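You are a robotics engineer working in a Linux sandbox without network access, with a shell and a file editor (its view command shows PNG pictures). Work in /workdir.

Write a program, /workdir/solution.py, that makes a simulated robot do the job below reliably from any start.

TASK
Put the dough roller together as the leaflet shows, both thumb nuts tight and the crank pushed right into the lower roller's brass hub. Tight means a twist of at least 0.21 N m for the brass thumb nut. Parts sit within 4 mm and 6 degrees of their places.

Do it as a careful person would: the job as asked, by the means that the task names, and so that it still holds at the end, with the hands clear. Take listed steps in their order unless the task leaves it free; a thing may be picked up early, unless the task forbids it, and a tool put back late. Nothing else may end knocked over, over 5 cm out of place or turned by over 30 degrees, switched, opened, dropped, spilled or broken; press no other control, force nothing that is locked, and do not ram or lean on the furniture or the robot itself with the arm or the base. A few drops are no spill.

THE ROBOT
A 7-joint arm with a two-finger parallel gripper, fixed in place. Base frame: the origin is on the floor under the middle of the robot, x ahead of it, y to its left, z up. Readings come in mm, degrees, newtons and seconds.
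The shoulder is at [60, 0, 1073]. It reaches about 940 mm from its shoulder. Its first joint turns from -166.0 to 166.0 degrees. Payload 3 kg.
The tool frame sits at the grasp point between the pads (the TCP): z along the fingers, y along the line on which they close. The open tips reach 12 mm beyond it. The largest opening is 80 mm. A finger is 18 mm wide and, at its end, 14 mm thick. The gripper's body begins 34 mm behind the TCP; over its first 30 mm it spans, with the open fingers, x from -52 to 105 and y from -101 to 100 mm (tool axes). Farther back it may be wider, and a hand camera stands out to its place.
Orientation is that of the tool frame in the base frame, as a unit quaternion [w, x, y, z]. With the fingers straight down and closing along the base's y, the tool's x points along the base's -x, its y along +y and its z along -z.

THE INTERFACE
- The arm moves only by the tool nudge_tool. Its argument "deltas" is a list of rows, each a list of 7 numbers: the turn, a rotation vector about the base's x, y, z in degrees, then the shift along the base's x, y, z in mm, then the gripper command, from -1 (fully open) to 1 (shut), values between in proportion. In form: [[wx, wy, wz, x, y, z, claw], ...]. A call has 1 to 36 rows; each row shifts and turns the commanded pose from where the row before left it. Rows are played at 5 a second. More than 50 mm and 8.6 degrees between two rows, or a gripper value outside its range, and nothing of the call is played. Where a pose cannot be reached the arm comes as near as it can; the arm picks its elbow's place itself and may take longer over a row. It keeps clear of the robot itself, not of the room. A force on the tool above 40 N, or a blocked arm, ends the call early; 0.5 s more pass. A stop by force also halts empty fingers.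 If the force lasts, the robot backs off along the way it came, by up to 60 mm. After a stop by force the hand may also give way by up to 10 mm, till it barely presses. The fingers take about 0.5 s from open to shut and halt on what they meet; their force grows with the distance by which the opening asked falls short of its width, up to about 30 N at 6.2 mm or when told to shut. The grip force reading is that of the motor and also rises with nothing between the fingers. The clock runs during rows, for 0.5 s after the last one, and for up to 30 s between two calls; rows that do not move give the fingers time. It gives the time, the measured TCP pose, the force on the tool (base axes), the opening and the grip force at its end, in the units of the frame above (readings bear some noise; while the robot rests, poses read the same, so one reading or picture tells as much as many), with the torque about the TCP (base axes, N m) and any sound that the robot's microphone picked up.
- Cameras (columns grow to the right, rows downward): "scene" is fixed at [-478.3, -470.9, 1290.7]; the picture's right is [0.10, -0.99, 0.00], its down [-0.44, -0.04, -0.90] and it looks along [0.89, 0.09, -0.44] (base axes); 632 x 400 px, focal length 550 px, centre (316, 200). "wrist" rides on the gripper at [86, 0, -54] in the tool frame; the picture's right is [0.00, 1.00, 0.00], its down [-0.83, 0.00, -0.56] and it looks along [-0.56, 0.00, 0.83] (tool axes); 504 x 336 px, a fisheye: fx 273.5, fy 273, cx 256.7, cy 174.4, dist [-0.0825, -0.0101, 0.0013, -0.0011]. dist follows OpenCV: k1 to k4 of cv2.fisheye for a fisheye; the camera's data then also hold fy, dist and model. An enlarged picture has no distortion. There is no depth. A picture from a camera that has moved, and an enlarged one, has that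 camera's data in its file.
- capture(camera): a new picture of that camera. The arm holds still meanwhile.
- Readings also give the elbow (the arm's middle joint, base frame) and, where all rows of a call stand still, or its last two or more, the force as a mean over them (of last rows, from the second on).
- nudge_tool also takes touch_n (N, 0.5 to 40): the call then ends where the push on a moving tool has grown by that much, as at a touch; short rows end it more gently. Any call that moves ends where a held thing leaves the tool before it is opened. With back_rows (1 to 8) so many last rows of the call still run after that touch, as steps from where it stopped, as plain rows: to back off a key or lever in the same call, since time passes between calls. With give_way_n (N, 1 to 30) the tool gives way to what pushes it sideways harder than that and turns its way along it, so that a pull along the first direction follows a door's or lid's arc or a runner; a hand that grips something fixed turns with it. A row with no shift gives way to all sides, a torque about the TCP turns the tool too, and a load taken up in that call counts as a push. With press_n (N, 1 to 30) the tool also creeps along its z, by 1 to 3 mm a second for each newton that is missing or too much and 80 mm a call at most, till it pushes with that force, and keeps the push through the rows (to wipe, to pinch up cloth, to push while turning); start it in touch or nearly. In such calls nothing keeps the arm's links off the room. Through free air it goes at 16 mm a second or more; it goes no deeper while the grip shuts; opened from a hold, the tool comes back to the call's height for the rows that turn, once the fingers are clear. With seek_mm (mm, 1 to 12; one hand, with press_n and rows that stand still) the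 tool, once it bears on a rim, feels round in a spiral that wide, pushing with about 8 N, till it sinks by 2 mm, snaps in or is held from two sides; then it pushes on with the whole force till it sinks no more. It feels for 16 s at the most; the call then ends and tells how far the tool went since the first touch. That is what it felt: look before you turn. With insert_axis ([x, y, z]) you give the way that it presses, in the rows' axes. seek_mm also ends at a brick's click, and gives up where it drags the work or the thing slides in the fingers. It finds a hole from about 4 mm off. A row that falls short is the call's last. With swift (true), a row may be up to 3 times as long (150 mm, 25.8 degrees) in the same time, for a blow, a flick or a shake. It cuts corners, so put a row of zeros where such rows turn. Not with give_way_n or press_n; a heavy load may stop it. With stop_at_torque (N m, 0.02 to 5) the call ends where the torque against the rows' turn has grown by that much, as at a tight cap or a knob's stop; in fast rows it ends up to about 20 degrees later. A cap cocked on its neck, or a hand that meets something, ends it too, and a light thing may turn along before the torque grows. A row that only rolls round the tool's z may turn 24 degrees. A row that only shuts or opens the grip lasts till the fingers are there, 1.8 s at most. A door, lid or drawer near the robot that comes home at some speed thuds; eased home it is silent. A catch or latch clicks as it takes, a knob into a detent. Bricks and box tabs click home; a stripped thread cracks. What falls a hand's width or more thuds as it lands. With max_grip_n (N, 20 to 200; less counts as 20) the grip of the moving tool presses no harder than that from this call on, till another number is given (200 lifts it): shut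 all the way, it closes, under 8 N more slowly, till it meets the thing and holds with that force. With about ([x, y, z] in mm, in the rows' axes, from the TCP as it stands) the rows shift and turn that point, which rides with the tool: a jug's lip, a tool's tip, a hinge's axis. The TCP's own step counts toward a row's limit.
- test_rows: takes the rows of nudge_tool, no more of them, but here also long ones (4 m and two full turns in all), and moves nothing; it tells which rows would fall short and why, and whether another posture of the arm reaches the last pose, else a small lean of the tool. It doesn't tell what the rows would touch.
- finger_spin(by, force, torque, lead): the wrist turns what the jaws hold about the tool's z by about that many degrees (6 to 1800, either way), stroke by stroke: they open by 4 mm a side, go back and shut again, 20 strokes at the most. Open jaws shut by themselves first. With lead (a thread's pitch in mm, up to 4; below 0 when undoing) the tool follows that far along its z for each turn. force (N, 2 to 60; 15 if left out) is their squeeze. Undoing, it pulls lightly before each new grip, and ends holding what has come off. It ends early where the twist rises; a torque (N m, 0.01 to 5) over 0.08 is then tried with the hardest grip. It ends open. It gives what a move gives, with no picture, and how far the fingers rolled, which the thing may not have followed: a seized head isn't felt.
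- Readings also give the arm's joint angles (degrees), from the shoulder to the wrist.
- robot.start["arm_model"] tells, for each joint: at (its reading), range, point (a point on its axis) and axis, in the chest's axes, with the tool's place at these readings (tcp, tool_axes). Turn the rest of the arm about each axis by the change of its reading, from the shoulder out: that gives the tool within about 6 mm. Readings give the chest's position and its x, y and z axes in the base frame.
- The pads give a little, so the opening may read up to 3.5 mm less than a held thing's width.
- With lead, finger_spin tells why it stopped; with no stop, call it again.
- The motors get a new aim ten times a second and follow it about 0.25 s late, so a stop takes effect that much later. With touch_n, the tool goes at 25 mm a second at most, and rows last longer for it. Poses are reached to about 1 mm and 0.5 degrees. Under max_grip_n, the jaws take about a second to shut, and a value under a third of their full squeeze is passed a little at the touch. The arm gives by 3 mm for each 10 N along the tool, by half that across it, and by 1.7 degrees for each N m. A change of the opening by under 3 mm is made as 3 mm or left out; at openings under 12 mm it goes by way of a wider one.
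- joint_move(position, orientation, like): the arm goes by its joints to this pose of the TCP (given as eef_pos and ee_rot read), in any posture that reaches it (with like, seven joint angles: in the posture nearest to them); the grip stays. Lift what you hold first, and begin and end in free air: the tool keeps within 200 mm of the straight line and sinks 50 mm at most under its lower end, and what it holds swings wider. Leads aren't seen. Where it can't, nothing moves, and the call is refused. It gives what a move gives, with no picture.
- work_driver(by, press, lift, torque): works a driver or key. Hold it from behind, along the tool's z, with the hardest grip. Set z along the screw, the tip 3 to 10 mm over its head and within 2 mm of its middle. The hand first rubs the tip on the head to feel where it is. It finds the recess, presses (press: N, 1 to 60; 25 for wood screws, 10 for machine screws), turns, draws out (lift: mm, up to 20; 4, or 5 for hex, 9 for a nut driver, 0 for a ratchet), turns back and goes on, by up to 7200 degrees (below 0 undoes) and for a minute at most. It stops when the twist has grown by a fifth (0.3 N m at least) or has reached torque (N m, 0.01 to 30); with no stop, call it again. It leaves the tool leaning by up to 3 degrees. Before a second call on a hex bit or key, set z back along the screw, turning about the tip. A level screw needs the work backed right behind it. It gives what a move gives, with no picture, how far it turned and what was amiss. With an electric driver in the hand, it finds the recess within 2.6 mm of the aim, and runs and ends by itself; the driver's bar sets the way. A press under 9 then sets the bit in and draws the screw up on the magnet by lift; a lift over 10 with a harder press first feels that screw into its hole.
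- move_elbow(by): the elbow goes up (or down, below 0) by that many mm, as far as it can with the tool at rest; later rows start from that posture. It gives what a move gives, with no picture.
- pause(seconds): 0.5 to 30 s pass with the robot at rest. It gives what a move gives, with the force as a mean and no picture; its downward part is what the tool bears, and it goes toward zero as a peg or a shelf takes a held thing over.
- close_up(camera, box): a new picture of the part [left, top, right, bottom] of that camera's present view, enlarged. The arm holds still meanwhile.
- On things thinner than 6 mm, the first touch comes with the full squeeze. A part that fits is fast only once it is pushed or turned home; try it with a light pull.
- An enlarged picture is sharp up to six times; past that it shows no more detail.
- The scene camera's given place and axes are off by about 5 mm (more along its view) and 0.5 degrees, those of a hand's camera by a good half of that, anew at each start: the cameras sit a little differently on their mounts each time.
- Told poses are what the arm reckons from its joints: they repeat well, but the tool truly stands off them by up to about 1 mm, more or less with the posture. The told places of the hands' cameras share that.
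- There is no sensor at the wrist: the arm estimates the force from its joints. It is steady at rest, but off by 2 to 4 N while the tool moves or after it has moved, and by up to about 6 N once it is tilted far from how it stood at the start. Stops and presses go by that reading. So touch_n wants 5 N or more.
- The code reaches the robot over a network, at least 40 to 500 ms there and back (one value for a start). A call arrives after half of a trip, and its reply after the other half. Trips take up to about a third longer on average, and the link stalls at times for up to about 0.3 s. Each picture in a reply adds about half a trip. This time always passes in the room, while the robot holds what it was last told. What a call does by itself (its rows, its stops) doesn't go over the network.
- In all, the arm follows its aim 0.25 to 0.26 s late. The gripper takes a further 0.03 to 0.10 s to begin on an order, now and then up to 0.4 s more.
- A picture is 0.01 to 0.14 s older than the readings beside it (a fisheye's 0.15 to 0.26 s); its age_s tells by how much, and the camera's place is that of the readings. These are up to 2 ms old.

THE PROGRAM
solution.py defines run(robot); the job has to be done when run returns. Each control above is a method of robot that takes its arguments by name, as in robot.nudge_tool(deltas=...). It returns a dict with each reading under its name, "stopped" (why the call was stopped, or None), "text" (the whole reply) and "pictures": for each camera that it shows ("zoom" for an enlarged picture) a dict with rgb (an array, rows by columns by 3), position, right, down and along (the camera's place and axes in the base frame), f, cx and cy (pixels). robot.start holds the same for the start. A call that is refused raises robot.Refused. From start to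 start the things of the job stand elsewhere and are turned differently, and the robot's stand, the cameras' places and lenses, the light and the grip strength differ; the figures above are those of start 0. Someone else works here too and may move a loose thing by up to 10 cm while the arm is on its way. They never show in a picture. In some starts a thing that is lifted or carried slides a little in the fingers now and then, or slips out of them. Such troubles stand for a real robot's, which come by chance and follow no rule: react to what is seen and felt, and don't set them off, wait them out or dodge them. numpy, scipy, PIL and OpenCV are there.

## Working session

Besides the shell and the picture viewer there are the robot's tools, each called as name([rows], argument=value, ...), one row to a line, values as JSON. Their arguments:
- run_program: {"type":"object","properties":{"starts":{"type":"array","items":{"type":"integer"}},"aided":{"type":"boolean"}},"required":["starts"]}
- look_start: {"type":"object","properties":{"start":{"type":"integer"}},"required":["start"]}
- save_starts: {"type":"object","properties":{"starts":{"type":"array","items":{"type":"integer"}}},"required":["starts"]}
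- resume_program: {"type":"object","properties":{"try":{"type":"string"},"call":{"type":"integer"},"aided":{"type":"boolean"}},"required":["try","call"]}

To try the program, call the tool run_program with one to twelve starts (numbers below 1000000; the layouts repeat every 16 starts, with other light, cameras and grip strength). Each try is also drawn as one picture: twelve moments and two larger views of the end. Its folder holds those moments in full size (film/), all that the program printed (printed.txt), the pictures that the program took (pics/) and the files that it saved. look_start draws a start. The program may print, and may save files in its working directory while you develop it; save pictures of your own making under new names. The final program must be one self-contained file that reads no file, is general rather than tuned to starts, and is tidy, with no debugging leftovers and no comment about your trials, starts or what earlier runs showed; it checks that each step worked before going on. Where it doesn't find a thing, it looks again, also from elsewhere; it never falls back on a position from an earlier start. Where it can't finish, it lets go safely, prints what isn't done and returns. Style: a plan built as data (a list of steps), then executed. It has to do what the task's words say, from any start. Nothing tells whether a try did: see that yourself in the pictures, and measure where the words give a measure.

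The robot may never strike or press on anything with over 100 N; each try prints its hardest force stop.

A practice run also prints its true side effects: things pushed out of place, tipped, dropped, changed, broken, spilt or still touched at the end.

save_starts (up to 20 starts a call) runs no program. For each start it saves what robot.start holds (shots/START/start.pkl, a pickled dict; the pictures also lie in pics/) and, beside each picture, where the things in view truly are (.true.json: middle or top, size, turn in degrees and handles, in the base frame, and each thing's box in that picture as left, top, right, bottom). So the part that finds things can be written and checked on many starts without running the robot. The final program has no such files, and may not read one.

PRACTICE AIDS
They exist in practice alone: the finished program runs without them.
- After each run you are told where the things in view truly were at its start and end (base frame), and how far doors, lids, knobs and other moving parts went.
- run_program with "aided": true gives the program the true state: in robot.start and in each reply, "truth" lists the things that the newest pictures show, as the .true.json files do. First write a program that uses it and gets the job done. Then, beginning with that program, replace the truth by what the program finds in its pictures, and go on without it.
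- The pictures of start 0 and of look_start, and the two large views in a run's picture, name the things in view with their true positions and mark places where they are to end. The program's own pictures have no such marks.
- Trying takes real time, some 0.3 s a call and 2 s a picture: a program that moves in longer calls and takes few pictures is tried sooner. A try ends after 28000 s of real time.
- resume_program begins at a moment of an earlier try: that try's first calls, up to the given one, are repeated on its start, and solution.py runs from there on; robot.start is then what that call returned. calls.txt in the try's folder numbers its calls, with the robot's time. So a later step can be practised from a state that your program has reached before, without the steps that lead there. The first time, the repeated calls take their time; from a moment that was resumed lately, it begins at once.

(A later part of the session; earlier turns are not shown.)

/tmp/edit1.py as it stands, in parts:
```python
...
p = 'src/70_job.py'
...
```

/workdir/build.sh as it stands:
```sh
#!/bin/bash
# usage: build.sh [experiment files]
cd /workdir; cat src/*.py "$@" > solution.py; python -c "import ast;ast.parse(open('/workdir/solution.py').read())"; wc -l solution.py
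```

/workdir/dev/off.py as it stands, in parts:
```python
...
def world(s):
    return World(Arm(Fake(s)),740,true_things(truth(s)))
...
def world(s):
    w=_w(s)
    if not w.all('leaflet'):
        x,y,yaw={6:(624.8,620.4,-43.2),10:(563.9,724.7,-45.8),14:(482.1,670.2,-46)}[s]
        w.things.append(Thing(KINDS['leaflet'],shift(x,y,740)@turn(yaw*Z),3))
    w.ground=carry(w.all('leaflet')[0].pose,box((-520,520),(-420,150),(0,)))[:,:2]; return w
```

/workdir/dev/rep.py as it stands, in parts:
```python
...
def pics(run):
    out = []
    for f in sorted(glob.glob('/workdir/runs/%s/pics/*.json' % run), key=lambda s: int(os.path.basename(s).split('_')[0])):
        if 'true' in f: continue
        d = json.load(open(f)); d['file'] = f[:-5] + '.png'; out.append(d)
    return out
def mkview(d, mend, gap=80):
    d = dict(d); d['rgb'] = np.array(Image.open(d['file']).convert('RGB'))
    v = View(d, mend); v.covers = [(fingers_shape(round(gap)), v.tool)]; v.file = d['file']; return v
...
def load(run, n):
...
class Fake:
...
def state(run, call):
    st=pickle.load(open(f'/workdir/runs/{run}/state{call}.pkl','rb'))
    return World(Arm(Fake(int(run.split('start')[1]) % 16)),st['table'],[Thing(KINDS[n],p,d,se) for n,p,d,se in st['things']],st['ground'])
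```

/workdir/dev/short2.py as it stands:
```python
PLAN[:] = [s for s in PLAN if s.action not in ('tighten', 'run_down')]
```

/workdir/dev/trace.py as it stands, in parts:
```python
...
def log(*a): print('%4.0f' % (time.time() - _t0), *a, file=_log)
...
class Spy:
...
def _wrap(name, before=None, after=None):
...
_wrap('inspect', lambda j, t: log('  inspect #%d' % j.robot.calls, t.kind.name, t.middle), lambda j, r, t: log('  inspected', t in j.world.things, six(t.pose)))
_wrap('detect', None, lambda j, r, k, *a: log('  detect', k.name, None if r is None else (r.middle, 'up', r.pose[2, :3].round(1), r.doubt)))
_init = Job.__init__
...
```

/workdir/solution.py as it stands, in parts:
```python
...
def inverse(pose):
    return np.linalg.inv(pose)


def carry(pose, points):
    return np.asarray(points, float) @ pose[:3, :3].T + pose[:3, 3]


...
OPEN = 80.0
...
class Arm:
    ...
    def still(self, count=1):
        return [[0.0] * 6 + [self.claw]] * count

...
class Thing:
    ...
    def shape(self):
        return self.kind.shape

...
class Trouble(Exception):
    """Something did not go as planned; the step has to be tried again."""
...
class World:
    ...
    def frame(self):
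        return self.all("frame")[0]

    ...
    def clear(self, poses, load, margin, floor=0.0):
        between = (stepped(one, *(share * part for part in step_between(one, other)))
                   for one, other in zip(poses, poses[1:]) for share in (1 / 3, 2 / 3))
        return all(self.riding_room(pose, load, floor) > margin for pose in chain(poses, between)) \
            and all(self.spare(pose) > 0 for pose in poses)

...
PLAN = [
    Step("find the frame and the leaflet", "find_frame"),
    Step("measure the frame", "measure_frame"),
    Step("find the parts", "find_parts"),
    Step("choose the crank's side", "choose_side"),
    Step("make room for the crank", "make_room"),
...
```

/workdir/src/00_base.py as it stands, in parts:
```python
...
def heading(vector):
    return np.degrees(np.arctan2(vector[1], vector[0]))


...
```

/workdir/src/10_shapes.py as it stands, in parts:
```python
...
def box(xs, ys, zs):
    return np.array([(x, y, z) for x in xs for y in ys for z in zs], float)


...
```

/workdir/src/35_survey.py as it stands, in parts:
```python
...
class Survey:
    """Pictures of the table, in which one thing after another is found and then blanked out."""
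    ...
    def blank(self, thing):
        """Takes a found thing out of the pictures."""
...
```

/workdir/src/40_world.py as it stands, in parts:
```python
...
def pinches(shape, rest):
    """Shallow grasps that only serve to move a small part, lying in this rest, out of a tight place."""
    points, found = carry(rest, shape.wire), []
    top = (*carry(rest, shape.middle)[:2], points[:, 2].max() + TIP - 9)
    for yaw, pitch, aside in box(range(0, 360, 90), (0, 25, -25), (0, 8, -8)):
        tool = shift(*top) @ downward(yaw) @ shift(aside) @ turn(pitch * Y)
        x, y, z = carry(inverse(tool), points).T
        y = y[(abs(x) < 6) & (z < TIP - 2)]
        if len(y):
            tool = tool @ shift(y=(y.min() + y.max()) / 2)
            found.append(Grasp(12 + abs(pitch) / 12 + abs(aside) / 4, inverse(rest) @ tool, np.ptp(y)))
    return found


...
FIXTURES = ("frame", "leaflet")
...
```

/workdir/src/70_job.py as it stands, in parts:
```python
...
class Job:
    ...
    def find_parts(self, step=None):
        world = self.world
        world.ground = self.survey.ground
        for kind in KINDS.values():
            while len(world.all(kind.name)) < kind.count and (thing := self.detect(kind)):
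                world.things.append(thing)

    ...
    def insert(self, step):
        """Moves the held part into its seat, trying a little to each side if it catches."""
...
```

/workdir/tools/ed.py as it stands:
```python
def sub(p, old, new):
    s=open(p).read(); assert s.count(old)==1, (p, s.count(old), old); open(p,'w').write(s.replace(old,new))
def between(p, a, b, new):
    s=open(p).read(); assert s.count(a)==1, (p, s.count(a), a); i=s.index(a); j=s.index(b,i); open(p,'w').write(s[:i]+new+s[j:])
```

```bash
cd /workdir && grep -n -A40 "TROUBLE" runs/043_start132/log.txt | tail -90 | cut -c1-220; ls runs/043_start132/state* | tr '\n' ' '; ls /tmp/*.py | tail -30
```

```text
279-2422   inspect #840 crank [352.3 213.8 748. ]
280-2440     inspect crank o66 sup 0.30 n 1500 d [-0.6 16.7 12.7 18.6 -0.8 -1.5] at [366.4 204.8 747.3] 61 up [-0. -0. -1.]
281-2441   detect crank None
282-2441   inspected False [ 323.9  181.2  756.4 -141.   -83.2   14.3]
283:2441   TROUBLE #846 put_in no crank is to be seen
284-2441   look_again
285-2447     joint_move #849 [  34.   -9.    0.  126.    0.   63. -150.] -> [34.3, -8.9, -0.6, 125.9, 0.0, 63.0, -150.1] None
286-2469     joint_move #859 [ 99.  -9.   0. 126.   0.  63.   0.] -> [96.1, -9.0, 3.3, 126.1, 0.7, 62.9, -0.2] None
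287-2508     joint_move #873 [ 63.  -9.  -0. 126.  -0.  63.  60.] -> [61.1, -9.2, 2.0, 126.2, 0.6, 62.6, 59.4] None
288-2525     measure_frame frame o67 sup 0.81 n 1482 d [-0.4  0.2  0.1  0.  -0.  -0.1]
289-2526     fit frame sup 0.81 n 1482 d [ 0. -0.  0. -0. -0.  0.]
290-2526     fit frame sup 0.81 n 1482 d [ 0. -0.  0. -0. -0. -0.]
291-2529   detect cradle (array([244.2, 762.1, 755.2]), 'up', array([-0., -0.,  1.]), 4.0)
292-2529   detect crank None
293-2536     check_seat crank o68 sup 0.41 n 247 d [-6.8 -1.  -0.  61.5  0.  -0.1]
294-2542     check_seat crank o69 sup 0.30 n 710 d [-5.9 -0.9 -0.  61.7 -0.1  0.4]
295-2549     check_seat crank o70 sup 0.28 n 1148 d [-7.3 -1.6 -1.8 89.6 -0.2  0.7]
296-2559     fit socket sup 0.89 n 790 d [ 0.4 -0.3  0.3  9.8 -0.1  0. ]
297-2559     fit socket sup 0.94 n 790 d [ 0.5 -0.3  0.4 16.6 -0.   0. ]
298-2559     fit socket sup 0.92 n 784 d [ 0.5 -0.1  0.4  3.3 -0.   0.1]
299-2559     fit socket sup 0.93 n 784 d [ 0.5 -0.   0.4 -9.2 -0.   0. ]
300-2559     fit socket sup 0.93 n 784 d [  0.4   0.1   0.4 -17.9  -0.1   0.1]
301-2559     fit socket sup 0.88 n 784 d [ 0.4  0.2  0.4  0.9 -0.   0.1]
302-2559   socket [125.7  -0.   89.7 -13.4  -0.    0.1]
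303:2559   TROUBLE #890 put_in no crank is to be seen
304-2559   look_again
305-2586     joint_move #901 [112.  -9.  -0. 126.  -0.  63.   0.] -> [108.5, -8.7, 3.0, 125.6, 0.4, 63.3, -0.4] None
306-2621     joint_move #915 [ 64.  -9.  -0. 126.  -0.  63.  60.] -> [62.2, -8.8, 1.3, 125.8, -0.4, 63.3, 60.2] None
307-2636     measure_frame frame o71 sup 0.80 n 1482 d [-0.3  0.1  0.2 -0.   0.   0.1]
308-2636     fit frame sup 0.80 n 1482 d [ 0.  0.  0.  0. -0. -0.]
309-2636     fit frame sup 0.80 n 1482 d [ 0.  0. -0.  0. -0. -0.]
310-2639   detect cradle (array([243.9, 761.6, 755.4]), 'up', array([-0., -0.,  1.]), 4.0)
311-2639     refine crank o0 sup 0.36 n 1909 d [-13.8 -13.5   0.    0.   -0.    9.3] at [385.2 205.9 747.9] -83 up [-0. -0. -1.]
312-2639   detect crank (array([385.2, 205.9, 747.9]), 'up', array([-0., -0., -1.]), 6.0)
313-2654     fit socket sup 0.89 n 787 d [-0.1 -0.1  0.   8.2 -0.1 -0.1]
314-2654     fit socket sup 0.94 n 787 d [ 0.  -0.1  0.1 16.3 -0.  -0. ]
315-2654     fit socket sup 0.94 n 784 d [ 0.  -0.1  0.1  2.8 -0.  -0. ]
316-2654     fit socket sup 0.93 n 784 d [ 0.  -0.1  0.1 -9.4 -0.  -0. ]
317-2654     fit socket sup 0.91 n 784 d [ -0.   -0.    0.1 -16.8  -0.1  -0. ]
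318-2654     fit socket sup 0.88 n 787 d [-0.1  0.   0.1  0.1 -0.1  0. ]
319-2654   socket [125.2  -0.1  89.4 -13.7  -0.   -0. ]
320-2654   inspect #926 crank [385.2 205.9 747.9]
321-2672     inspect crank o72 sup 0.19 n 1500 d [11.7 12.  22.9 18.8 -9.7  7.6] at [374.6 192.9 737.1] -89 up [-0. -0. -1.]
322-2672   detect crank None
323-2672   inspected False [ 400.1  232.2  753.2 -111.7  113.7   -7.3]
324:2672   TROUBLE #932 put_in no crank is to be seen
325-2672   look_again
326-2685     joint_move #938 [ -2.  -9.  -0. 126.  -0.  63.   0.] -> [-1.8, -8.9, -0.6, 125.8, -0.2, 63.3, 0.3] None
327-2694     joint_move #944 [ 60.  -9.  -0. 126.  -0.  63.  -0.] -> [55.2, -9.0, 4.1, 126.1, 0.7, 62.8, -0.7] None
328-2742     measure_frame frame o73 sup 0.79 n 1508 d [ 0.4  0.3  0.3 -0.  -0.  -0. ]
329-2742     fit frame sup 0.79 n 1509 d [-0.   0.   0.1  0.   0.   0. ]
330-2742     fit frame sup 0.78 n 1509 d [-0.  0.  0.  0.  0. -0.]
331-2745     refine cradle o0 sup 0.57 n 1668 d [-0.9 -0.3 -0.1  0.   0.   2. ] at [244.8 761.7 755.4] -52 up [-0. -0.  1.]
332-2745   detect cradle (array([244.8, 761.7, 755.4]), 'up', array([-0., -0.,  1.]), 4.0)
333-2745     refine crank o0 sup 0.41 n 2000 d [11.9  4.6 -0.  -0.  -0.   9.8] at [351.9 214.  747.9] 58 up [ 0.  0. -1.]
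334-2745   detect crank (array([351.9, 214. , 747.9]), 'up', array([ 0.,  0., -1.]), 6.0)
335-2757     fit socket sup 0.89 n 790 d [-0.2  0.1 -0.1  8.6 -0.2 -0.1]
336-2757     fit socket sup 0.94 n 787 d [-0.   0.1 -0.1 15.8 -0.1 -0. ]
337-2757     fit socket sup 0.94 n 784 d [-0.   0.1 -0.2  2.8 -0.1  0. ]
338-2757     fit socket sup 0.94 n 784 d [-0.   0.  -0.2 -9.6 -0.1  0. ]
339-2757     fit socket sup 0.92 n 784 d [ -0.1  -0.   -0.1 -16.7  -0.2   0. ]
340-2757     fit socket sup 0.87 n 787 d [-0.2 -0.1 -0.1  0.7 -0.2  0.1]
341-2757   socket [125.2   0.   89.1 -14.2  -0.1   0. ]
342-2757   inspect #968 crank [351.9 214.  747.9]
343-2772     inspect crank o74 sup 0.31 n 1500 d [ 12.   14.8  22.2  -2.4 -11.7  -3.2] at [370.9 216.2 737.7] 61 up [-0.  0. -1.]
344-2772   detect crank None
345-2772   inspected False [327.2 194.3 745.1 148.2  86.9 -13.7]
346:2772   TROUBLE #974 put_in no crank is to be seen
347-2772   look_again
348-2776     joint_move #977 [  33.   -9.    0.  126.    0.   63. -150.] -> [33.4, -8.8, 0.1, 125.8, 0.2, 63.2, -150.1] None
349-2791     joint_move #987 [100.  -9.  -0. 126.  -0.  63.  -0.] -> [96.6, -9.2, 2.9, 126.2, 0.3, 62.7, -0.4] None
350-2818     joint_move #1001 [ 63.  -9.   0. 126.   0.  63.  60.] -> [61.8, -9.1, 1.5, 126.2, 0.5, 62.6, 59.9] None
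351-2831     measure_frame frame o75 sup 0.81 n 1594 d [-0.3 -0.2 -0.1  0.  -0.  -0.1]
352-2831     fit frame sup 0.81 n 1594 d [ 0. -0. -0. -0. -0.  0.]
353-2832     fit frame sup 0.82 n 1594 d [ 0. -0. -0. -0. -0.  0.]
354-2834     refine cradle o0 sup 0.59 n 1960 d [ 2.2 -0.4 -0.2  0.   0.   3.4] at [243.5 761.5 755.2] 128 up [0. 0. 1.]
355-2834   detect cradle (array([243.5, 761.5, 755.2]), 'up', array([0., 0., 1.]), 4.0)
356-2834   detect crank None
357-2840     check_seat crank o76 sup 0.43 n 247 d [-7.1 -1.  -1.  61.7  0.1 -0. ]
358-2845     check_seat crank o77 sup 0.30 n 789 d [-6.   0.6  0.8 58.3  0.   0.2]
359-2850     check_seat crank o78 sup 0.27 n 1153 d [-6.3 -0.4 -0.4 89.6  0.1 -0. ]
360-2859     fit socket sup 0.90 n 790 d [-0.2 -0.1  0.1  8.1 -0.1 -0. ]
361-2859     fit socket sup 0.94 n 790 d [-0.1 -0.1  0.1 16.   0.   0. ]
362-2859     fit socket sup 0.95 n 784 d [-0.1 -0.1  0.1  3.5  0.   0. ]
363-2859     fit socket sup 0.94 n 784 d [-0.1 -0.   0.2 -8.3  0.   0. ]
364-2859     fit socket sup 0.92 n 784 d [ -0.2   0.    0.2 -15.7  -0.    0. ]
365-2859     fit socket sup 0.88 n 784 d [-0.2  0.1  0.2  0.3 -0.   0. ]
366-2859   socket [125.1  -0.   89.4 -11.5   0.    0. ]
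367:2859   TROUBLE #1018 put_in no crank is to be seen
368-2861 END
runs/043_start132/state0.pkl runs/043_start132/state112.pkl runs/043_start132/state132.pkl runs/043_start132/state155.pkl runs/043_start132/state176.pkl runs/043_start132/state197.pkl runs/043_start132/state22.pkl runs/043_start132/state220.pkl runs/043_start132/state241.pkl runs/043_start132/state263.pkl runs/043_start132/state319.pkl runs/043_start132/state379.pkl runs/043_start132/state38.pkl runs/043_start132/state40.pkl runs/043_start132/state446.pkl runs/043_start132/state66.pkl runs/043_start132/state697.pkl runs/043_start132/state706.pkl runs/043_start132/state87.pkl /tmp/e1.py
/tmp/edit1.py
/tmp/edit2.py
/tmp/slips.py
/tmp/t117.py
/tmp/t128.py
/tmp/t128b.py
/tmp/t128c.py
/tmp/t_pad.py
/tmp/t_same.py
```

```bash
cd /workdir && ls runs/043_start132/pics | tail -80 | tr '\n' ' '; grep -n "capture\|close_up" runs/043_start132/calls.txt | tail -60 | cut -c1-100 | tr '\n' ';'
```

```text
897_zoom.json 897_zoom.png 899_zoom.json 899_zoom.png 901_zoom.json 901_zoom.png 903_zoom.json 903_zoom.png 908_wrist.json 908_wrist.png 910_wrist.json 910_wrist.png 912_wrist.json 912_wrist.png 914_wrist.json 914_wrist.png 918_wrist.json 918_wrist.png 920_wrist.json 920_wrist.png 922_wrist.json 922_wrist.png 924_wrist.json 924_wrist.png 929_zoom.json 929_zoom.png 933_zoom.json 933_zoom.png 935_zoom.json 935_zoom.png 937_zoom.json 937_zoom.png 939_zoom.json 939_zoom.png 941_zoom.json 941_zoom.png 943_zoom.json 943_zoom.png 946_zoom.json 946_zoom.png 948_zoom.json 948_zoom.png 951_wrist.json 951_wrist.png 953_wrist.json 953_wrist.png 955_wrist.json 955_wrist.png 957_wrist.json 957_wrist.png 961_wrist.json 961_wrist.png 963_wrist.json 963_wrist.png 965_wrist.json 965_wrist.png 967_wrist.json 967_wrist.png 972_zoom.json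 972_zoom.png 976_zoom.json 976_zoom.png 978_zoom.json 978_zoom.png 980_zoom.json 980_zoom.png 983_zoom.json 983_zoom.png 985_zoom.json 985_zoom.png 987_zoom.json 987_zoom.png 989_zoom.json 989_zoom.png 991_zoom.json 991_zoom.png 995_wrist.json 995_wrist.png 999_wrist.json 999_wrist.png 871:871 1895.9 s close_up;875:875 1905.5 s close_up;877:877 1910.5 s close_up;879:879 1916.4 s close_up;881:881 1924.9 s close_up;883:883 1930.2 s close_up;885:885 1935.0 s close_up;888:888 1941.4 s close_up;890:890 1944.9 s close_up;893:893 1953.3 s capture;895:895 1956.6 s capture;897:897 1959.8 s capture;899:899 1963.2 s capture;903:903 1974.8 s capture;905:905 1978.1 s capture;907:907 1981.4 s capture;909:909 1984.6 s capture;913:913 1997.3 s close_up;917:917 2006.7 s close_up;919:919 2011.8 s close_up;921:921 2017.6 s close_up;924:924 2028.8 s close_up;926:926 2032.2 s close_up;928:928 2040.1 s close_up;930:930 2045.0 s close_up;932:932 2049.9 s close_up;936:936 2061.8 s capture;940:940 2069.8 s capture;942:942 2073.1 s capture;946:946 2081.0 s capture;948:948 2089.2 s capture;950:950 2092.6 s capture;952:952 2096.1 s capture;954:954 2099.7 s capture;957:957 2111.6 s close_up;959:959 2116.9 s close_up;961:961 2122.1 s close_up;963:963 2128.0 s close_up;966:966 2139.8 s close_up;968:968 2143.5 s close_up;970:970 2151.2 s close_up;972:972 2156.1 s close_up;974:974 2160.9 s close_up;979:979 2176.5 s capture;981:981 2179.7 s capture;983:983 2182.9 s capture;985:985 2186.2 s capture;989:989 2198.2 s capture;991:991 2201.4 s capture;993:993 2204.7 s capture;995:995 2207.9 s capture;999:999 2220.4 s close_up;1003:1003 2230.1 s close_up;1005:1005 2234.6 s close_up;1007:1007 2241.0 s close_up;1009:1009 2248.9 s close_up;1011:1011 2254.4 s close_up;1013:1013 2258.8 s close_up;1016:1016 2265.0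 s close_up;1018:1018 2268.4 s close_up;
```

```bash
cd /workdir && cat > /tmp/t132.py <<'EOF'
import sys,time; sys.path.insert(0,'/workdir/dev')
from rep import *
run='043_start132'
st=pickle.load(open(f'/workdir/runs/{run}/state706.pkl','rb'))
P=[d for d in pics(run) if 'wrist' in d['file'] and int(os.path.basename(d['file']).split('_')[0])>706]
print([os.path.basename(d['file']).split('_')[0] for d in P])
class R: 
    def __init__(s): s.start=Fake(132%16).start
for k in range(0,len(P),8):
    job=Job(R()); w=job.world=state(run,706); job.arm=w.arm
    views=[mkview(d,st['mend']) for d in P[k:k+8]]
    t=time.time()
    job.survey=Survey(views,w.table,w.arm.shoulder)
    w.things=[t for t in w.things if t.seat is not None or t.kind.name in FIXTURES]
    for th in w.things: job.survey.blank(th)
    job.find_parts()
    for th in w.things:
        if th.seat is None and th.kind.name not in FIXTURES: print(k,th.kind.name,th.middle,round(heading(th.pose[:3,0])),th.pose[2,:3],th.doubt, round(time.time()-t))
EOF
python /tmp/t132.py
```

```text
['780', '784', '786', '790', '792', '794', '796', '798', '823', '825', '827', '829', '831', '833', '835', '837', '864', '866', '868', '870', '874', '876', '878', '880', '908', '910', '912', '914', '918', '920', '922', '924', '951', '953', '955', '957', '961', '963', '965', '967', '995', '999', '1001', '1005', '1007', '1009', '1011', '1013', '1039', '1041', '1043', '1045', '1049', '1051', '1053', '1055']
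0 cradle [244.  762.1 755.3] -52 [-0. -0.  1.] 4.0 4
0 crank [384.8 217.4 747.7] 152 [-0. -0.  1.] 2.5 4
8 cradle [243.9 761.7 755.4] 128 [0. 0. 1.] 4.0 4
8 crank [385.1 217.7 747.6] 151 [0. 0. 1.] 2.5 4
16 cradle [244.8 761.8 755.3] -53 [-0.  0.  1.] 4.0 3
16 crank [384.8 217.2 747.5] 151 [ 0. -0.  1.] 2.5 3
24 cradle [243.9 761.8 755.2] -52 [-0. -0.  1.] 4.0 4
24 crank [385.2 217.  747.8] 151 [-0. -0.  1.] 2.5 4
32 cradle [244.  761.6 755.4] -52 [-0. -0.  1.] 4.0 3
32 crank [385.1 217.6 747.7] 151 [0. 0. 1.] 2.5 3
40 cradle [244.8 761.7 755.3] -52 [-0. -0.  1.] 4.0 3
40 crank [385.  217.6 747.6] 151 [ 0. -0.  1.] 2.5 3
48 cradle [244.1 762.1 755.2] -52 [-0. -0.  1.] 4.0 4
48 crank [381.9 219.1 747.7] 153 [-0. -0.  1.] 2.5 4
```

```bash
cd /workdir && PYTHONPATH=tools python - <<'EOF'
from ed import *
sub('src/40_world.py',"for yaw, pitch, aside in box(range(0, 360, 90), (0, 25, -25), (0, 8, -8)):","for yaw, pitch, aside in box(range(0, 360, 90), (0, 22, -22, 44, -44), (0, 6, -6, 12, -12)):")
EOF
time python /tmp/t128c.py | grep -v None; ls dev; cat dev/t_find2.py 2>/dev/null | head -40
```

```text
15.3 w 25.0 lean 50 room 1.4 0.3 own 4.0 lift 3.6 spare 56 (np.float64(2.2799637280560687), np.float64(41.0))
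15.3 w 25.0 lean 50 room 1.4 0.3 own 4.0 lift 3.6 spare 15 (np.float64(2.2799637280560545), np.float64(41.0))
15.3 w 15.7 lean 31 room 1.2 1.2 own 4.1 lift 3.6 spare 8 (np.float64(3.81646633783173), np.float64(31.7))
16.8 w 25.0 lean 50 room 2.5 2.0 own 4.0 lift 3.6 spare 57 (np.float64(1.7410305757415983), np.float64(41.0))
16.8 w 25.0 lean 50 room 2.5 2.0 own 4.0 lift 3.6 spare 15 (np.float64(1.7410305757415983), np.float64(41.0))
16.8 w 15.7 lean 31 room 3.7 4.4 own 4.1 lift 3.6 spare 8 (np.float64(2.527440093996975), np.float64(31.7))
16.8 w 25.0 lean 38 room 2.4 2.2 own 4.0 lift 3.6 spare 29 (np.float64(1.8089367439522746), np.float64(41.0))
17.2 w 25.0 lean 39 room 1.3 0.0 own 4.0 lift 2.7 spare 54 (np.float64(2.370021571989493), np.float64(41.0))
17.2 w 25.0 lean 39 room 1.3 0.0 own 4.0 lift 2.7 spare 9 (np.float64(3.53106274130587), np.float64(41.0))
18.7 w 25.0 lean 39 room 2.2 -0.1 own 4.0 lift 3.6 spare 54 (np.float64(1.906547053033735), np.float64(41.0))
18.7 w 25.0 lean 39 room 2.2 -0.1 own 4.0 lift 3.6 spare 9 (np.float64(3.0816441824923073), np.float64(41.0))
18.7 w 15.7 lean 25 room 1.4 2.0 own 4.1 lift 3.6 spare 29 (np.float64(2.2879108338311283), np.float64(31.7))
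18.7 w 25.0 lean 39 room 3.7 3.8 own 4.0 lift 3.6 spare 8 (np.float64(2.4984228663538373), np.float64(41.0))
18.7 w 15.7 lean 25 room 1.4 2.0 own 4.1 lift 3.6 spare 25 (np.float64(2.2879108338311176), np.float64(31.7))
18.7 w 25.0 lean 39 room 3.7 3.8 own 4.0 lift 3.6 spare 53 (np.float64(1.1653928757137577), np.float64(41.0))

15.3 w 15.7 lean 31 room 1.2 1.2 own 4.1 lift 2.9 spare 8 (np.float64(3.816726611174931), np.float64(31.700000000000003))
16.8 w 25.0 lean 38 room 2.4 2.2 own 4.0 lift 2.9 spare 29 (np.float64(1.8113426195157998), np.float64(41.0))
16.8 w 15.7 lean 31 room 3.8 4.4 own 4.1 lift 2.9 spare 8 (np.float64(2.523778734738758), np.float64(31.700000000000003))
18.7 w 15.7 lean 25 room 1.4 2.0 own 4.1 lift 2.9 spare 25 (np.float64(2.285047906683969), np.float64(31.7))
18.7 w 25.0 lean 39 room 3.7 3.8 own 4.0 lift 2.9 spare 53 (np.float64(1.174571497686388), np.float64(41.0))
18.7 w 15.7 lean 25 room 1.4 2.0 own 4.1 lift 2.9 spare 28 (np.float64(2.285047906683976), np.float64(31.700000000000003))
18.7 w 25.0 lean 39 room 3.7 3.8 own 4.0 lift 2.9 spare 8 (np.float64(2.521446998309203), np.float64(41.0))

col.pkl
data.py
dbg.py
drop.py
e1.py
e2.py
e3.py
e4.py
e5.py
e_common.py
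g1.py
leaf.py
m1.py
m2.py
meas.py
off.py
press1.py
rep.py
resume.py
s1.py
short.py
short2.py
t11.py
t_77.py
t_82.py
t_89.py
t_89b.py
t_col.py
t_crank.py
t_d2.py
t_diag.py
t_far.py
t_find.py
t_find2.py
t_frame.py
t_map.py
t_moved.py
t_pan.py
t_pan2.py
t_plan.py
t_rol.py
t_rol2.py
t_rol3.py
t_route.py
t_s2.py
t_show.py
t_side.py
t_side2.py
t_side3.py
t_sock.py
t_speed.py
t_sweep.py
t_topple.py
trace.py
twist.py
twist2.py
x0.py
from t_find import *
import collections
for a in map(int,sys.argv[1:]):
    w=world(a%16); t0=time.time(); S=Survey(sets(a),740,w.arm.shoulder); found=[]; out=[]
    for kind in KINDS.values():
        lo=[]
        for k in range(kind.count+1):
            sc,P=S.likeliest(kind,kind.rests[0])
            if k==kind.count: out.append('%s %.2f/%.2f/%.2f'%(kind.name.split()[0][:5],min(l[0] for l in lo),sc,min(l[1] for l in lo))); break
            t=Thing(kind,P); e0=err(t,w); big=kind.shape.radius>35
            vs=sorted(S.views,key=lambda v:np.linalg.norm(v.project(t.middle)-(256,130)))[:4]
            f=locate(kind.shape,P,vs,(12,12,6*('roller' in kind.name),0,0,8 if big else 90),[(u.shape,u.pose) for u in found],step=3 if big else 2)
            t.pose=f.pose; found.append(t); S.blank(t); e=err(t,w); lo.append((sc,f.support))
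            if (e[0]>7 or abs(e[1])>8): print('  !!',a,'%-14s score %.2f err %.1f %.0f | sup %.2f n %d err %.1f %.0f'%(kind.name,sc,*e0,f.support,f.count,*e))
    print(a,' '.join(out),'t %.0f'%(time.time()-t0))
real	0m8.492s
user	0m9.117s
sys	0m0.076s
```

```bash
cd /workdir && cat > dev/drop2.py <<'EOF'

# ======== forced drops over the frame (development only) ========
import os, random
_start = int(os.getcwd().split('start')[-1]) if 'start' in os.getcwd() else 0
_rng = random.Random(_start)
_parts = [s.text for s in PLAN if s.part]
_drop = dict(steps=set(_parts[(_start + 4 * k) % len(_parts)] for k in range(3)), step=None, truth={})
_play = Arm.play
_wrap('carry_out', lambda j, s: _drop.update(step=s.text, share=_rng.random()))
def _play2(self, rows, **options):
    job = _job[0]
    if job.held and _drop['step'] in _drop['steps'] and not options and rows:
        at = self.aim[:3, 3] + np.cumsum([r[3:6] for r in rows], axis=0)
        local = carry(inverse(job.world.frame.pose), at)
        over = np.flatnonzero((abs(local[:, 0]) < 125) & (abs(local[:, 1]) < 88))
        if len(over) > 2:
            k = over[int(_drop['share'] * len(over))]; _drop['steps'].remove(_drop['step'])
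            rows = [list(r) for r in rows[:k + 6]] + self.still(max(0, k + 7 - len(rows)))
            rows = [list(r) for r in rows]
            for r in rows[k:k + 2]: r[6] = float(1 - 2 * (job.grasp.width + 14) / OPEN)
            log('  FORCED DROP', job.held.kind.name, 'row', k, 'at', at[k], 'in frame', local[k])
            _drop['kind'] = job.held.kind.name
            _play(self, rows); _play(self, self.still(3)); return self.reply['stopped']
    return _play(self, rows, **options)
Arm.play = _play2
_get0 = Spy.__getattr__
def _get(s, name):
    call = _get0(s, name)
    def call2(**kw):
        r = call(**kw)
        for t in r.get('truth') or []: _drop['truth'][t['name'], tuple(np.round(t['centre'], -0))] = t
        return r
    return call2
Spy.__getattr__ = _get
def _after(job, r, *a):
    for (name, _), t in _drop['truth'].items():
        if _drop.get('kind', '?') in name: log('  TRUTH', name, t['centre'], 'in frame', carry(inverse(job.world.frame.pose), t['centre']), t.get('size'), t.get('yaw'))
    pickle.dump(dict(mend=job.arm.mend, table=job.world.table, ground=job.world.ground, claw=job.arm.claw, step='', things=[(t.kind.name, t.pose, t.doubt, t.seat) for t in job.world.things]), open('state%d.pkl' % job.robot.calls, 'wb'))
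    log('  surveyed #%d' % job.robot.calls)
_wrap('look_again', lambda j, *a: _drop['truth'].clear(), _after)
_carry0 = Job.carry_out
def _carry(self, step):
    """Gives up early, so that a failed recovery doesn't hold up the batch."""
    _drop['attempts'] = 0
    return _carry0(self, step)
Job.carry_out = _carry
_recover0 = Job.recover
def _recover(self, step, offset):
    _drop['attempts'] += 1
    if _drop['attempts'] > 3: raise Trouble('given up (test)')
    return _recover0(self, step, offset)
Job.recover = _recover
EOF
PYTHONPATH=tools python - <<'EOF'
from ed import *
sub('dev/trace.py',"_wrap('detect',","""_wrap('fallen', lambda j, k: (log('  fallen? #%d' % j.robot.calls, k.name), pickle.dump([v.told for v in j.portraits], open('portraits%d.pkl' % j.robot.calls, 'wb'))), lambda j, r, k: log('  fallen #%d' % j.robot.calls, *[carry(inverse(j.world.frame.pose) @ p, k.shape.middle) for p in r]))
_wrap('detect',""")
EOF
./build.sh dev/trace.py dev/short2.py dev/drop2.py; python -c "
import solution as s; print([p.text for p in s.PLAN if p.part])"; rm -f log.txt; grep -n '"truth"\|centre' -r runs/00*/printed.txt | head -2; cat shots/0/pics/*wrist*.true.json | head -30
```

```text
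2116 solution.py
['flour pan onto the base', 'first lower bearing block', 'second lower bearing block', 'drive roller', 'first upper bearing block', 'second upper bearing block', 'plain roller', 'first pressure pad', 'second pressure pad', 'bridge plate', 'first thumb nut', 'second thumb nut', 'crank into the brass hub']
runs/004_start2/printed.txt:2:<class 'list'> [{'name': 'dough roller frame', 'centre': [414.0, 541.0, 831.0], 'size': [224.0, 150.0, 182.0], 'yaw': -45.0, 'tilt': 0, 'foot_top_z': [740.0, 922.0]}, {'name': 'steel flour pan', 'centre': [732.0, 488.0, 750.0], 'size': [148.0, 110.0, 20.0], 'yaw': -123.0, 'tilt': 0, 'foot_top_z': [740.0, 760.0]}, {'name': 'cream bearing block', 'centre': [257.0, 487.0, 763.0], 'size': [25.0, 32.0, 47.0], 'yaw': -12.0, 'tilt': 0, 'foot_top_z': [740.0, 787.0]}, {'name': 'cream bearing block', 'centre': [127.0, 698.0, 763.0], 'size': [25.0, 32.0, 47.0], 'yaw': 2.0, 'tilt': 0, 'foot_top_z': [740.0, 787.0]}, {'name': 'cream bearing block', 'centre': [389.0, 732.0, 763.0], 'size': [25.0, 32.0, 47.0], 'yaw': -64.0, 'tilt': 0, 'foot_top_z': [740.0, 787.0]}, {'name': 'cream bearing block', 'centre': [477.0, 669.0, 763.0], 'size': [25.0, 32.0, 47.0], 'yaw': 2.0, 'tilt': 0, 'foot_top_z': [740.0, 787.0]}, {'name': 'black pressure pad', 'centre': [110.0, 584.0, 748.0], 'size': [25.0, 32.0, 16.0], 'yaw': 69.0, 'tilt': 0, 'foot_top_z': [740.0, 756.0]}, {'name': 'black pressure pad', 'centre': [223.0, 617.0, 748.0], 'size': [25.0, 32.0, 16.0], 'yaw': 14.0, 'tilt': 0, 'foot_top_z': [740.0, 756.0]}, {'name': 'drive roller', 'centre': [194.0, 774.0, 768.0], 'size': [227.0, 45.0, 45.0], 'yaw': -54.0, 'tilt': 11, 'foot_top_z': [741.0, 794.0]}, {'name': 'plain roller', 'centre': [247.0, 827.0, 768.0], 'size': [202.0, 45.0, 45.0], 'yaw': -54.0, 'tilt':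 11, 'foot_top_z': [741.0, 794.0]}, {'name': 'green bridge plate', 'centre': [552.0, 303.0, 752.0], 'size': [196.0, 72.0, 24.0], 'yaw': -40.0, 'tilt': 0, 'foot_top_z': [740.0, 764.0]}, {'name': 'crank with a red handle', 'centre': [321.0, 397.0, 748.0], 'size': [85.0, 70.0, 16.0], 'yaw': -120.0, 'tilt': 0, 'foot_top_z': [740.0, 756.0]}, {'name': 'brass thumb nut', 'centre': [570.0, 167.0, 748.0], 'size': [30.0, 29.0, 17.0], 'yaw': -52.0, 'tilt': 0, 'foot_top_z': [740.0, 757.0]}, {'name': 'brass thumb nut', 'centre': [753.0, 256.0, 748.0], 'size': [30.0, 29.0, 17.0], 'yaw': -33.0, 'tilt': 0, 'foot_top_z': [740.0, 757.0]}]
runs/004_start2/printed.txt:16:{'stopped': None, 'time_s': 1.9, 'eef_pos': [399.2, 300.0, 1060.2], 'ee_rot': [-0.002, -0.384, 0.923, 0.0], 'ft_force': [-0.2, -0.5, 0.6], 'wrist_torque': [0.12, -0.04, -0.01], 'finger_gap': 79.9, 'grip_force': 0.0, 'joint angles': [38.0, -15.4, 3.4, 137.1, 1.1, 58.5, -4.6], 'elbow': [53.9, 1.1, 1400.0], "joints allow a turn about the tool's z of": [130.0, -210.0], 'chest position': [-0.0, 0.1, 1073.0], 'chest axes': [[1.0, 0.0, 0.0], [0.0, 1.0, 0.0], [0.0, 0.0, 1.0]], 'truth': [{'name': 'dough roller frame', 'centre': [414.0, 541.0, 831.0], 'size': [224.0, 150.0, 182.0], 'yaw': -45.0, 'tilt': 0, 'foot_top_z': [740.0, 922.0]}, {'name': 'steel flour pan', 'centre': [732.0, 488.0, 750.0], 'size': [148.0, 110.0, 20.0], 'yaw': -123.0, 'tilt': 0, 'foot_top_z': [740.0, 760.0]}, {'name': 'cream bearing block', 'centre': [257.0, 487.0, 763.0], 'size': [25.0, 32.0, 47.0], 'yaw': -12.0, 'tilt': 0, 'foot_top_z': [740.0, 787.0]}, {'name': 'cream bearing block', 'centre': [127.0, 698.0, 763.0], 'size': [25.0, 32.0, 47.0], 'yaw': 2.0, 'tilt': 0, 'foot_top_z': [740.0, 787.0]}, {'name': 'cream bearing block', 'centre': [389.0, 732.0, 763.0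], 'size': [25.0, 32.0, 47.0], 'yaw': -64.0, 'tilt': 0, 'foot_top_z': [740.0, 787.0]}, {'name': 'cream bearing block', 'centre': [477.0, 669.0, 763.0], 'size': [25.0, 32.0, 47.0], 'yaw': 2.0, 'tilt': 0, 'foot_top_z': [740.0, 787.0]}, {'name': 'black pressure pad', 'centre': [110.0, 584.0, 748.0], 'size': [25.0, 32.0, 16.0], 'yaw': 69.0, 'tilt': 0, 'foot_top_z': [740.0, 756.0]}, {'name': 'black pressure pad', 'centre': [223.0, 617.0, 748.0], 'size': [25.0, 32.0, 16.0], 'yaw': 14.0, 'tilt': 0, 'foot_top_z': [740.0, 756.0]}, {'name': 'drive roller', 'centre': [194.0, 774.0, 768.0], 'size': [227.0, 45.0, 45.0], 'yaw': -54.0, 'tilt': 11, 'foot_top_z': [741.0, 794.0]}, {'name': 'plain roller', 'centre': [247.0, 827.0, 768.0], 'size': [202.0, 45.0, 45.0], 'yaw': -54.0, 'tilt': 11, 'foot_top_z': [741.0, 794.0]}, {'name': 'green bridge plate', 'centre': [552.0, 303.0, 752.0], 'size': [196.0, 72.0, 24.0], 'yaw': -40.0, 'tilt': 0, 'foot_top_z': [740.0, 764.0]}, {'name': 'crank with a red handle', 'centre': [321.0, 397.0, 748.0], 'size': [85.0, 70.0, 16.0], 'yaw': -120.0, 'tilt': 0, 'foot_top_z': [740.0, 756.0]}, {'name': 'brass thumb nut', 'centre': [570.0, 167.0, 748.0], 'size': [30.0, 29.0, 17.0], 'yaw': -52.0, 'tilt': 0, 'foot_top_z': [740.0, 757.0]}, {'name': 'brass thumb nut', 'centre': [753.0, 256.0, 748.0], 'size': [30.0, 29.0, 17.0], 'yaw': -33.0, 'tilt': 0, 'foot_top_z': [740.0, 757.0]}]}
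{"time_s": 0.0, "things": [{"name": "dough roller frame", "centre": [481.0, -386.0, 831.0], "size": [224.0, 150.0, 182.0], "yaw": -129.0, "tilt": 0, "foot_top_z": [740.0, 922.0], "box": [-13, 47, 119, 242]}, {"name": "steel flour pan", "centre": [358.0, -618.0, 750.0], "size": [148.0, 110.0, 20.0], "yaw": -169.0, "tilt": 0, "foot_top_z": [740.0, 760.0], "box": [-13, 50, 26, 132]}, {"name": "cream bearing block", "centre": [546.0, -158.0, 763.0], "size": [25.0, 32.0, 47.0], "yaw": 107.0, "tilt": 0, "foot_top_z": [740.0, 787.0], "box": [145, 151, 175, 187]}, {"name": "cream bearing block", "centre": [392.0, -132.0, 763.0], "size": [25.0, 32.0, 47.0], "yaw": 51.0, "tilt": 0, "foot_top_z": [740.0, 787.0], "box": [142, 48, 183, 85]}, {"name": "cream bearing block", "centre": [547.0, -65.0, 763.0], "size": [25.0, 32.0, 47.0], "yaw": 126.0, "tilt": 0, "foot_top_z": [740.0, 787.0], "box": [207, 150, 235, 189]}, {"name": "cream bearing block", "centre": [622.0, -83.0, 763.0], "size": [25.0, 32.0, 47.0], "yaw": 170.0, "tilt": 0, "foot_top_z": [740.0, 787.0], "box": [202, 193, 226, 225]}, {"name": "black pressure pad", "centre": [384.0, -277.0, 748.0], "size": [25.0, 32.0, 16.0], "yaw": 144.0, "tilt": 0, "foot_top_z": [740.0, 756.0], "box": [69, 58, 97, 91]}, {"name": "black pressure pad", "centre": [470.0, -56.0, 748.0], "size": [25.0, 32.0, 16.0], "yaw": -122.0, "tilt": 0, "foot_top_z": [740.0, 756.0], "box": [210, 100, 240, 131]}, {"name": "drive roller", "centre": [645.0, -158.0, 768.0], "size": [227.0, 45.0, 45.0], "yaw": -134.0, "tilt": 11, "foot_top_z": [741.0, 794.0], "box": [115, 176, 225, 254]}, {"name": "plain roller", "centre": [707.0, -200.0, 768.0], "size": [202.0, 45.0, 45.0], "yaw": -134.0, "tilt": 11, "foot_top_z": [741.0, 794.0], "box": [113, 211, 202, 270]}, {"name":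 "green bridge plate", "centre": [237.0, -534.0, 752.0], "size": [196.0, 72.0, 24.0], "yaw": -138.0, "tilt": 0, "foot_top_z": [740.0, 764.0], "box": [-5, 10, 43, 89]}, {"name": "crank with a red handle", "centre": [292.0, -342.0, 748.0], "size": [85.0, 70.0, 16.0], "yaw": 127.0, "tilt": 0, "foot_top_z": [740.0, 756.0], "box": [26, -9, 84, 74]}, {"name": "brass thumb nut", "centre": [203.0, -421.0, 748.0], "size": [30.0, 29.0, 17.0], "yaw": -36.0, "tilt": 0, "foot_top_z": [740.0, 757.0], "box": [18, -9, 46, 27]}, {"name": "brass thumb nut", "centre": [147.0, -516.0, 748.0], "size": [30.0, 29.0, 17.0], "yaw": 116.0, "tilt": 0, "foot_top_z": [740.0, 757.0]}, {"name": "wooden roller cradle", "centre": [679.0, -174.0, 755.0], "size": [186.0, 130.0, 31.0], "yaw": -134.0, "tilt": 0, "foot_top_z": [740.0, 771.0], "box": [113, 174, 231, 270]}]}
```

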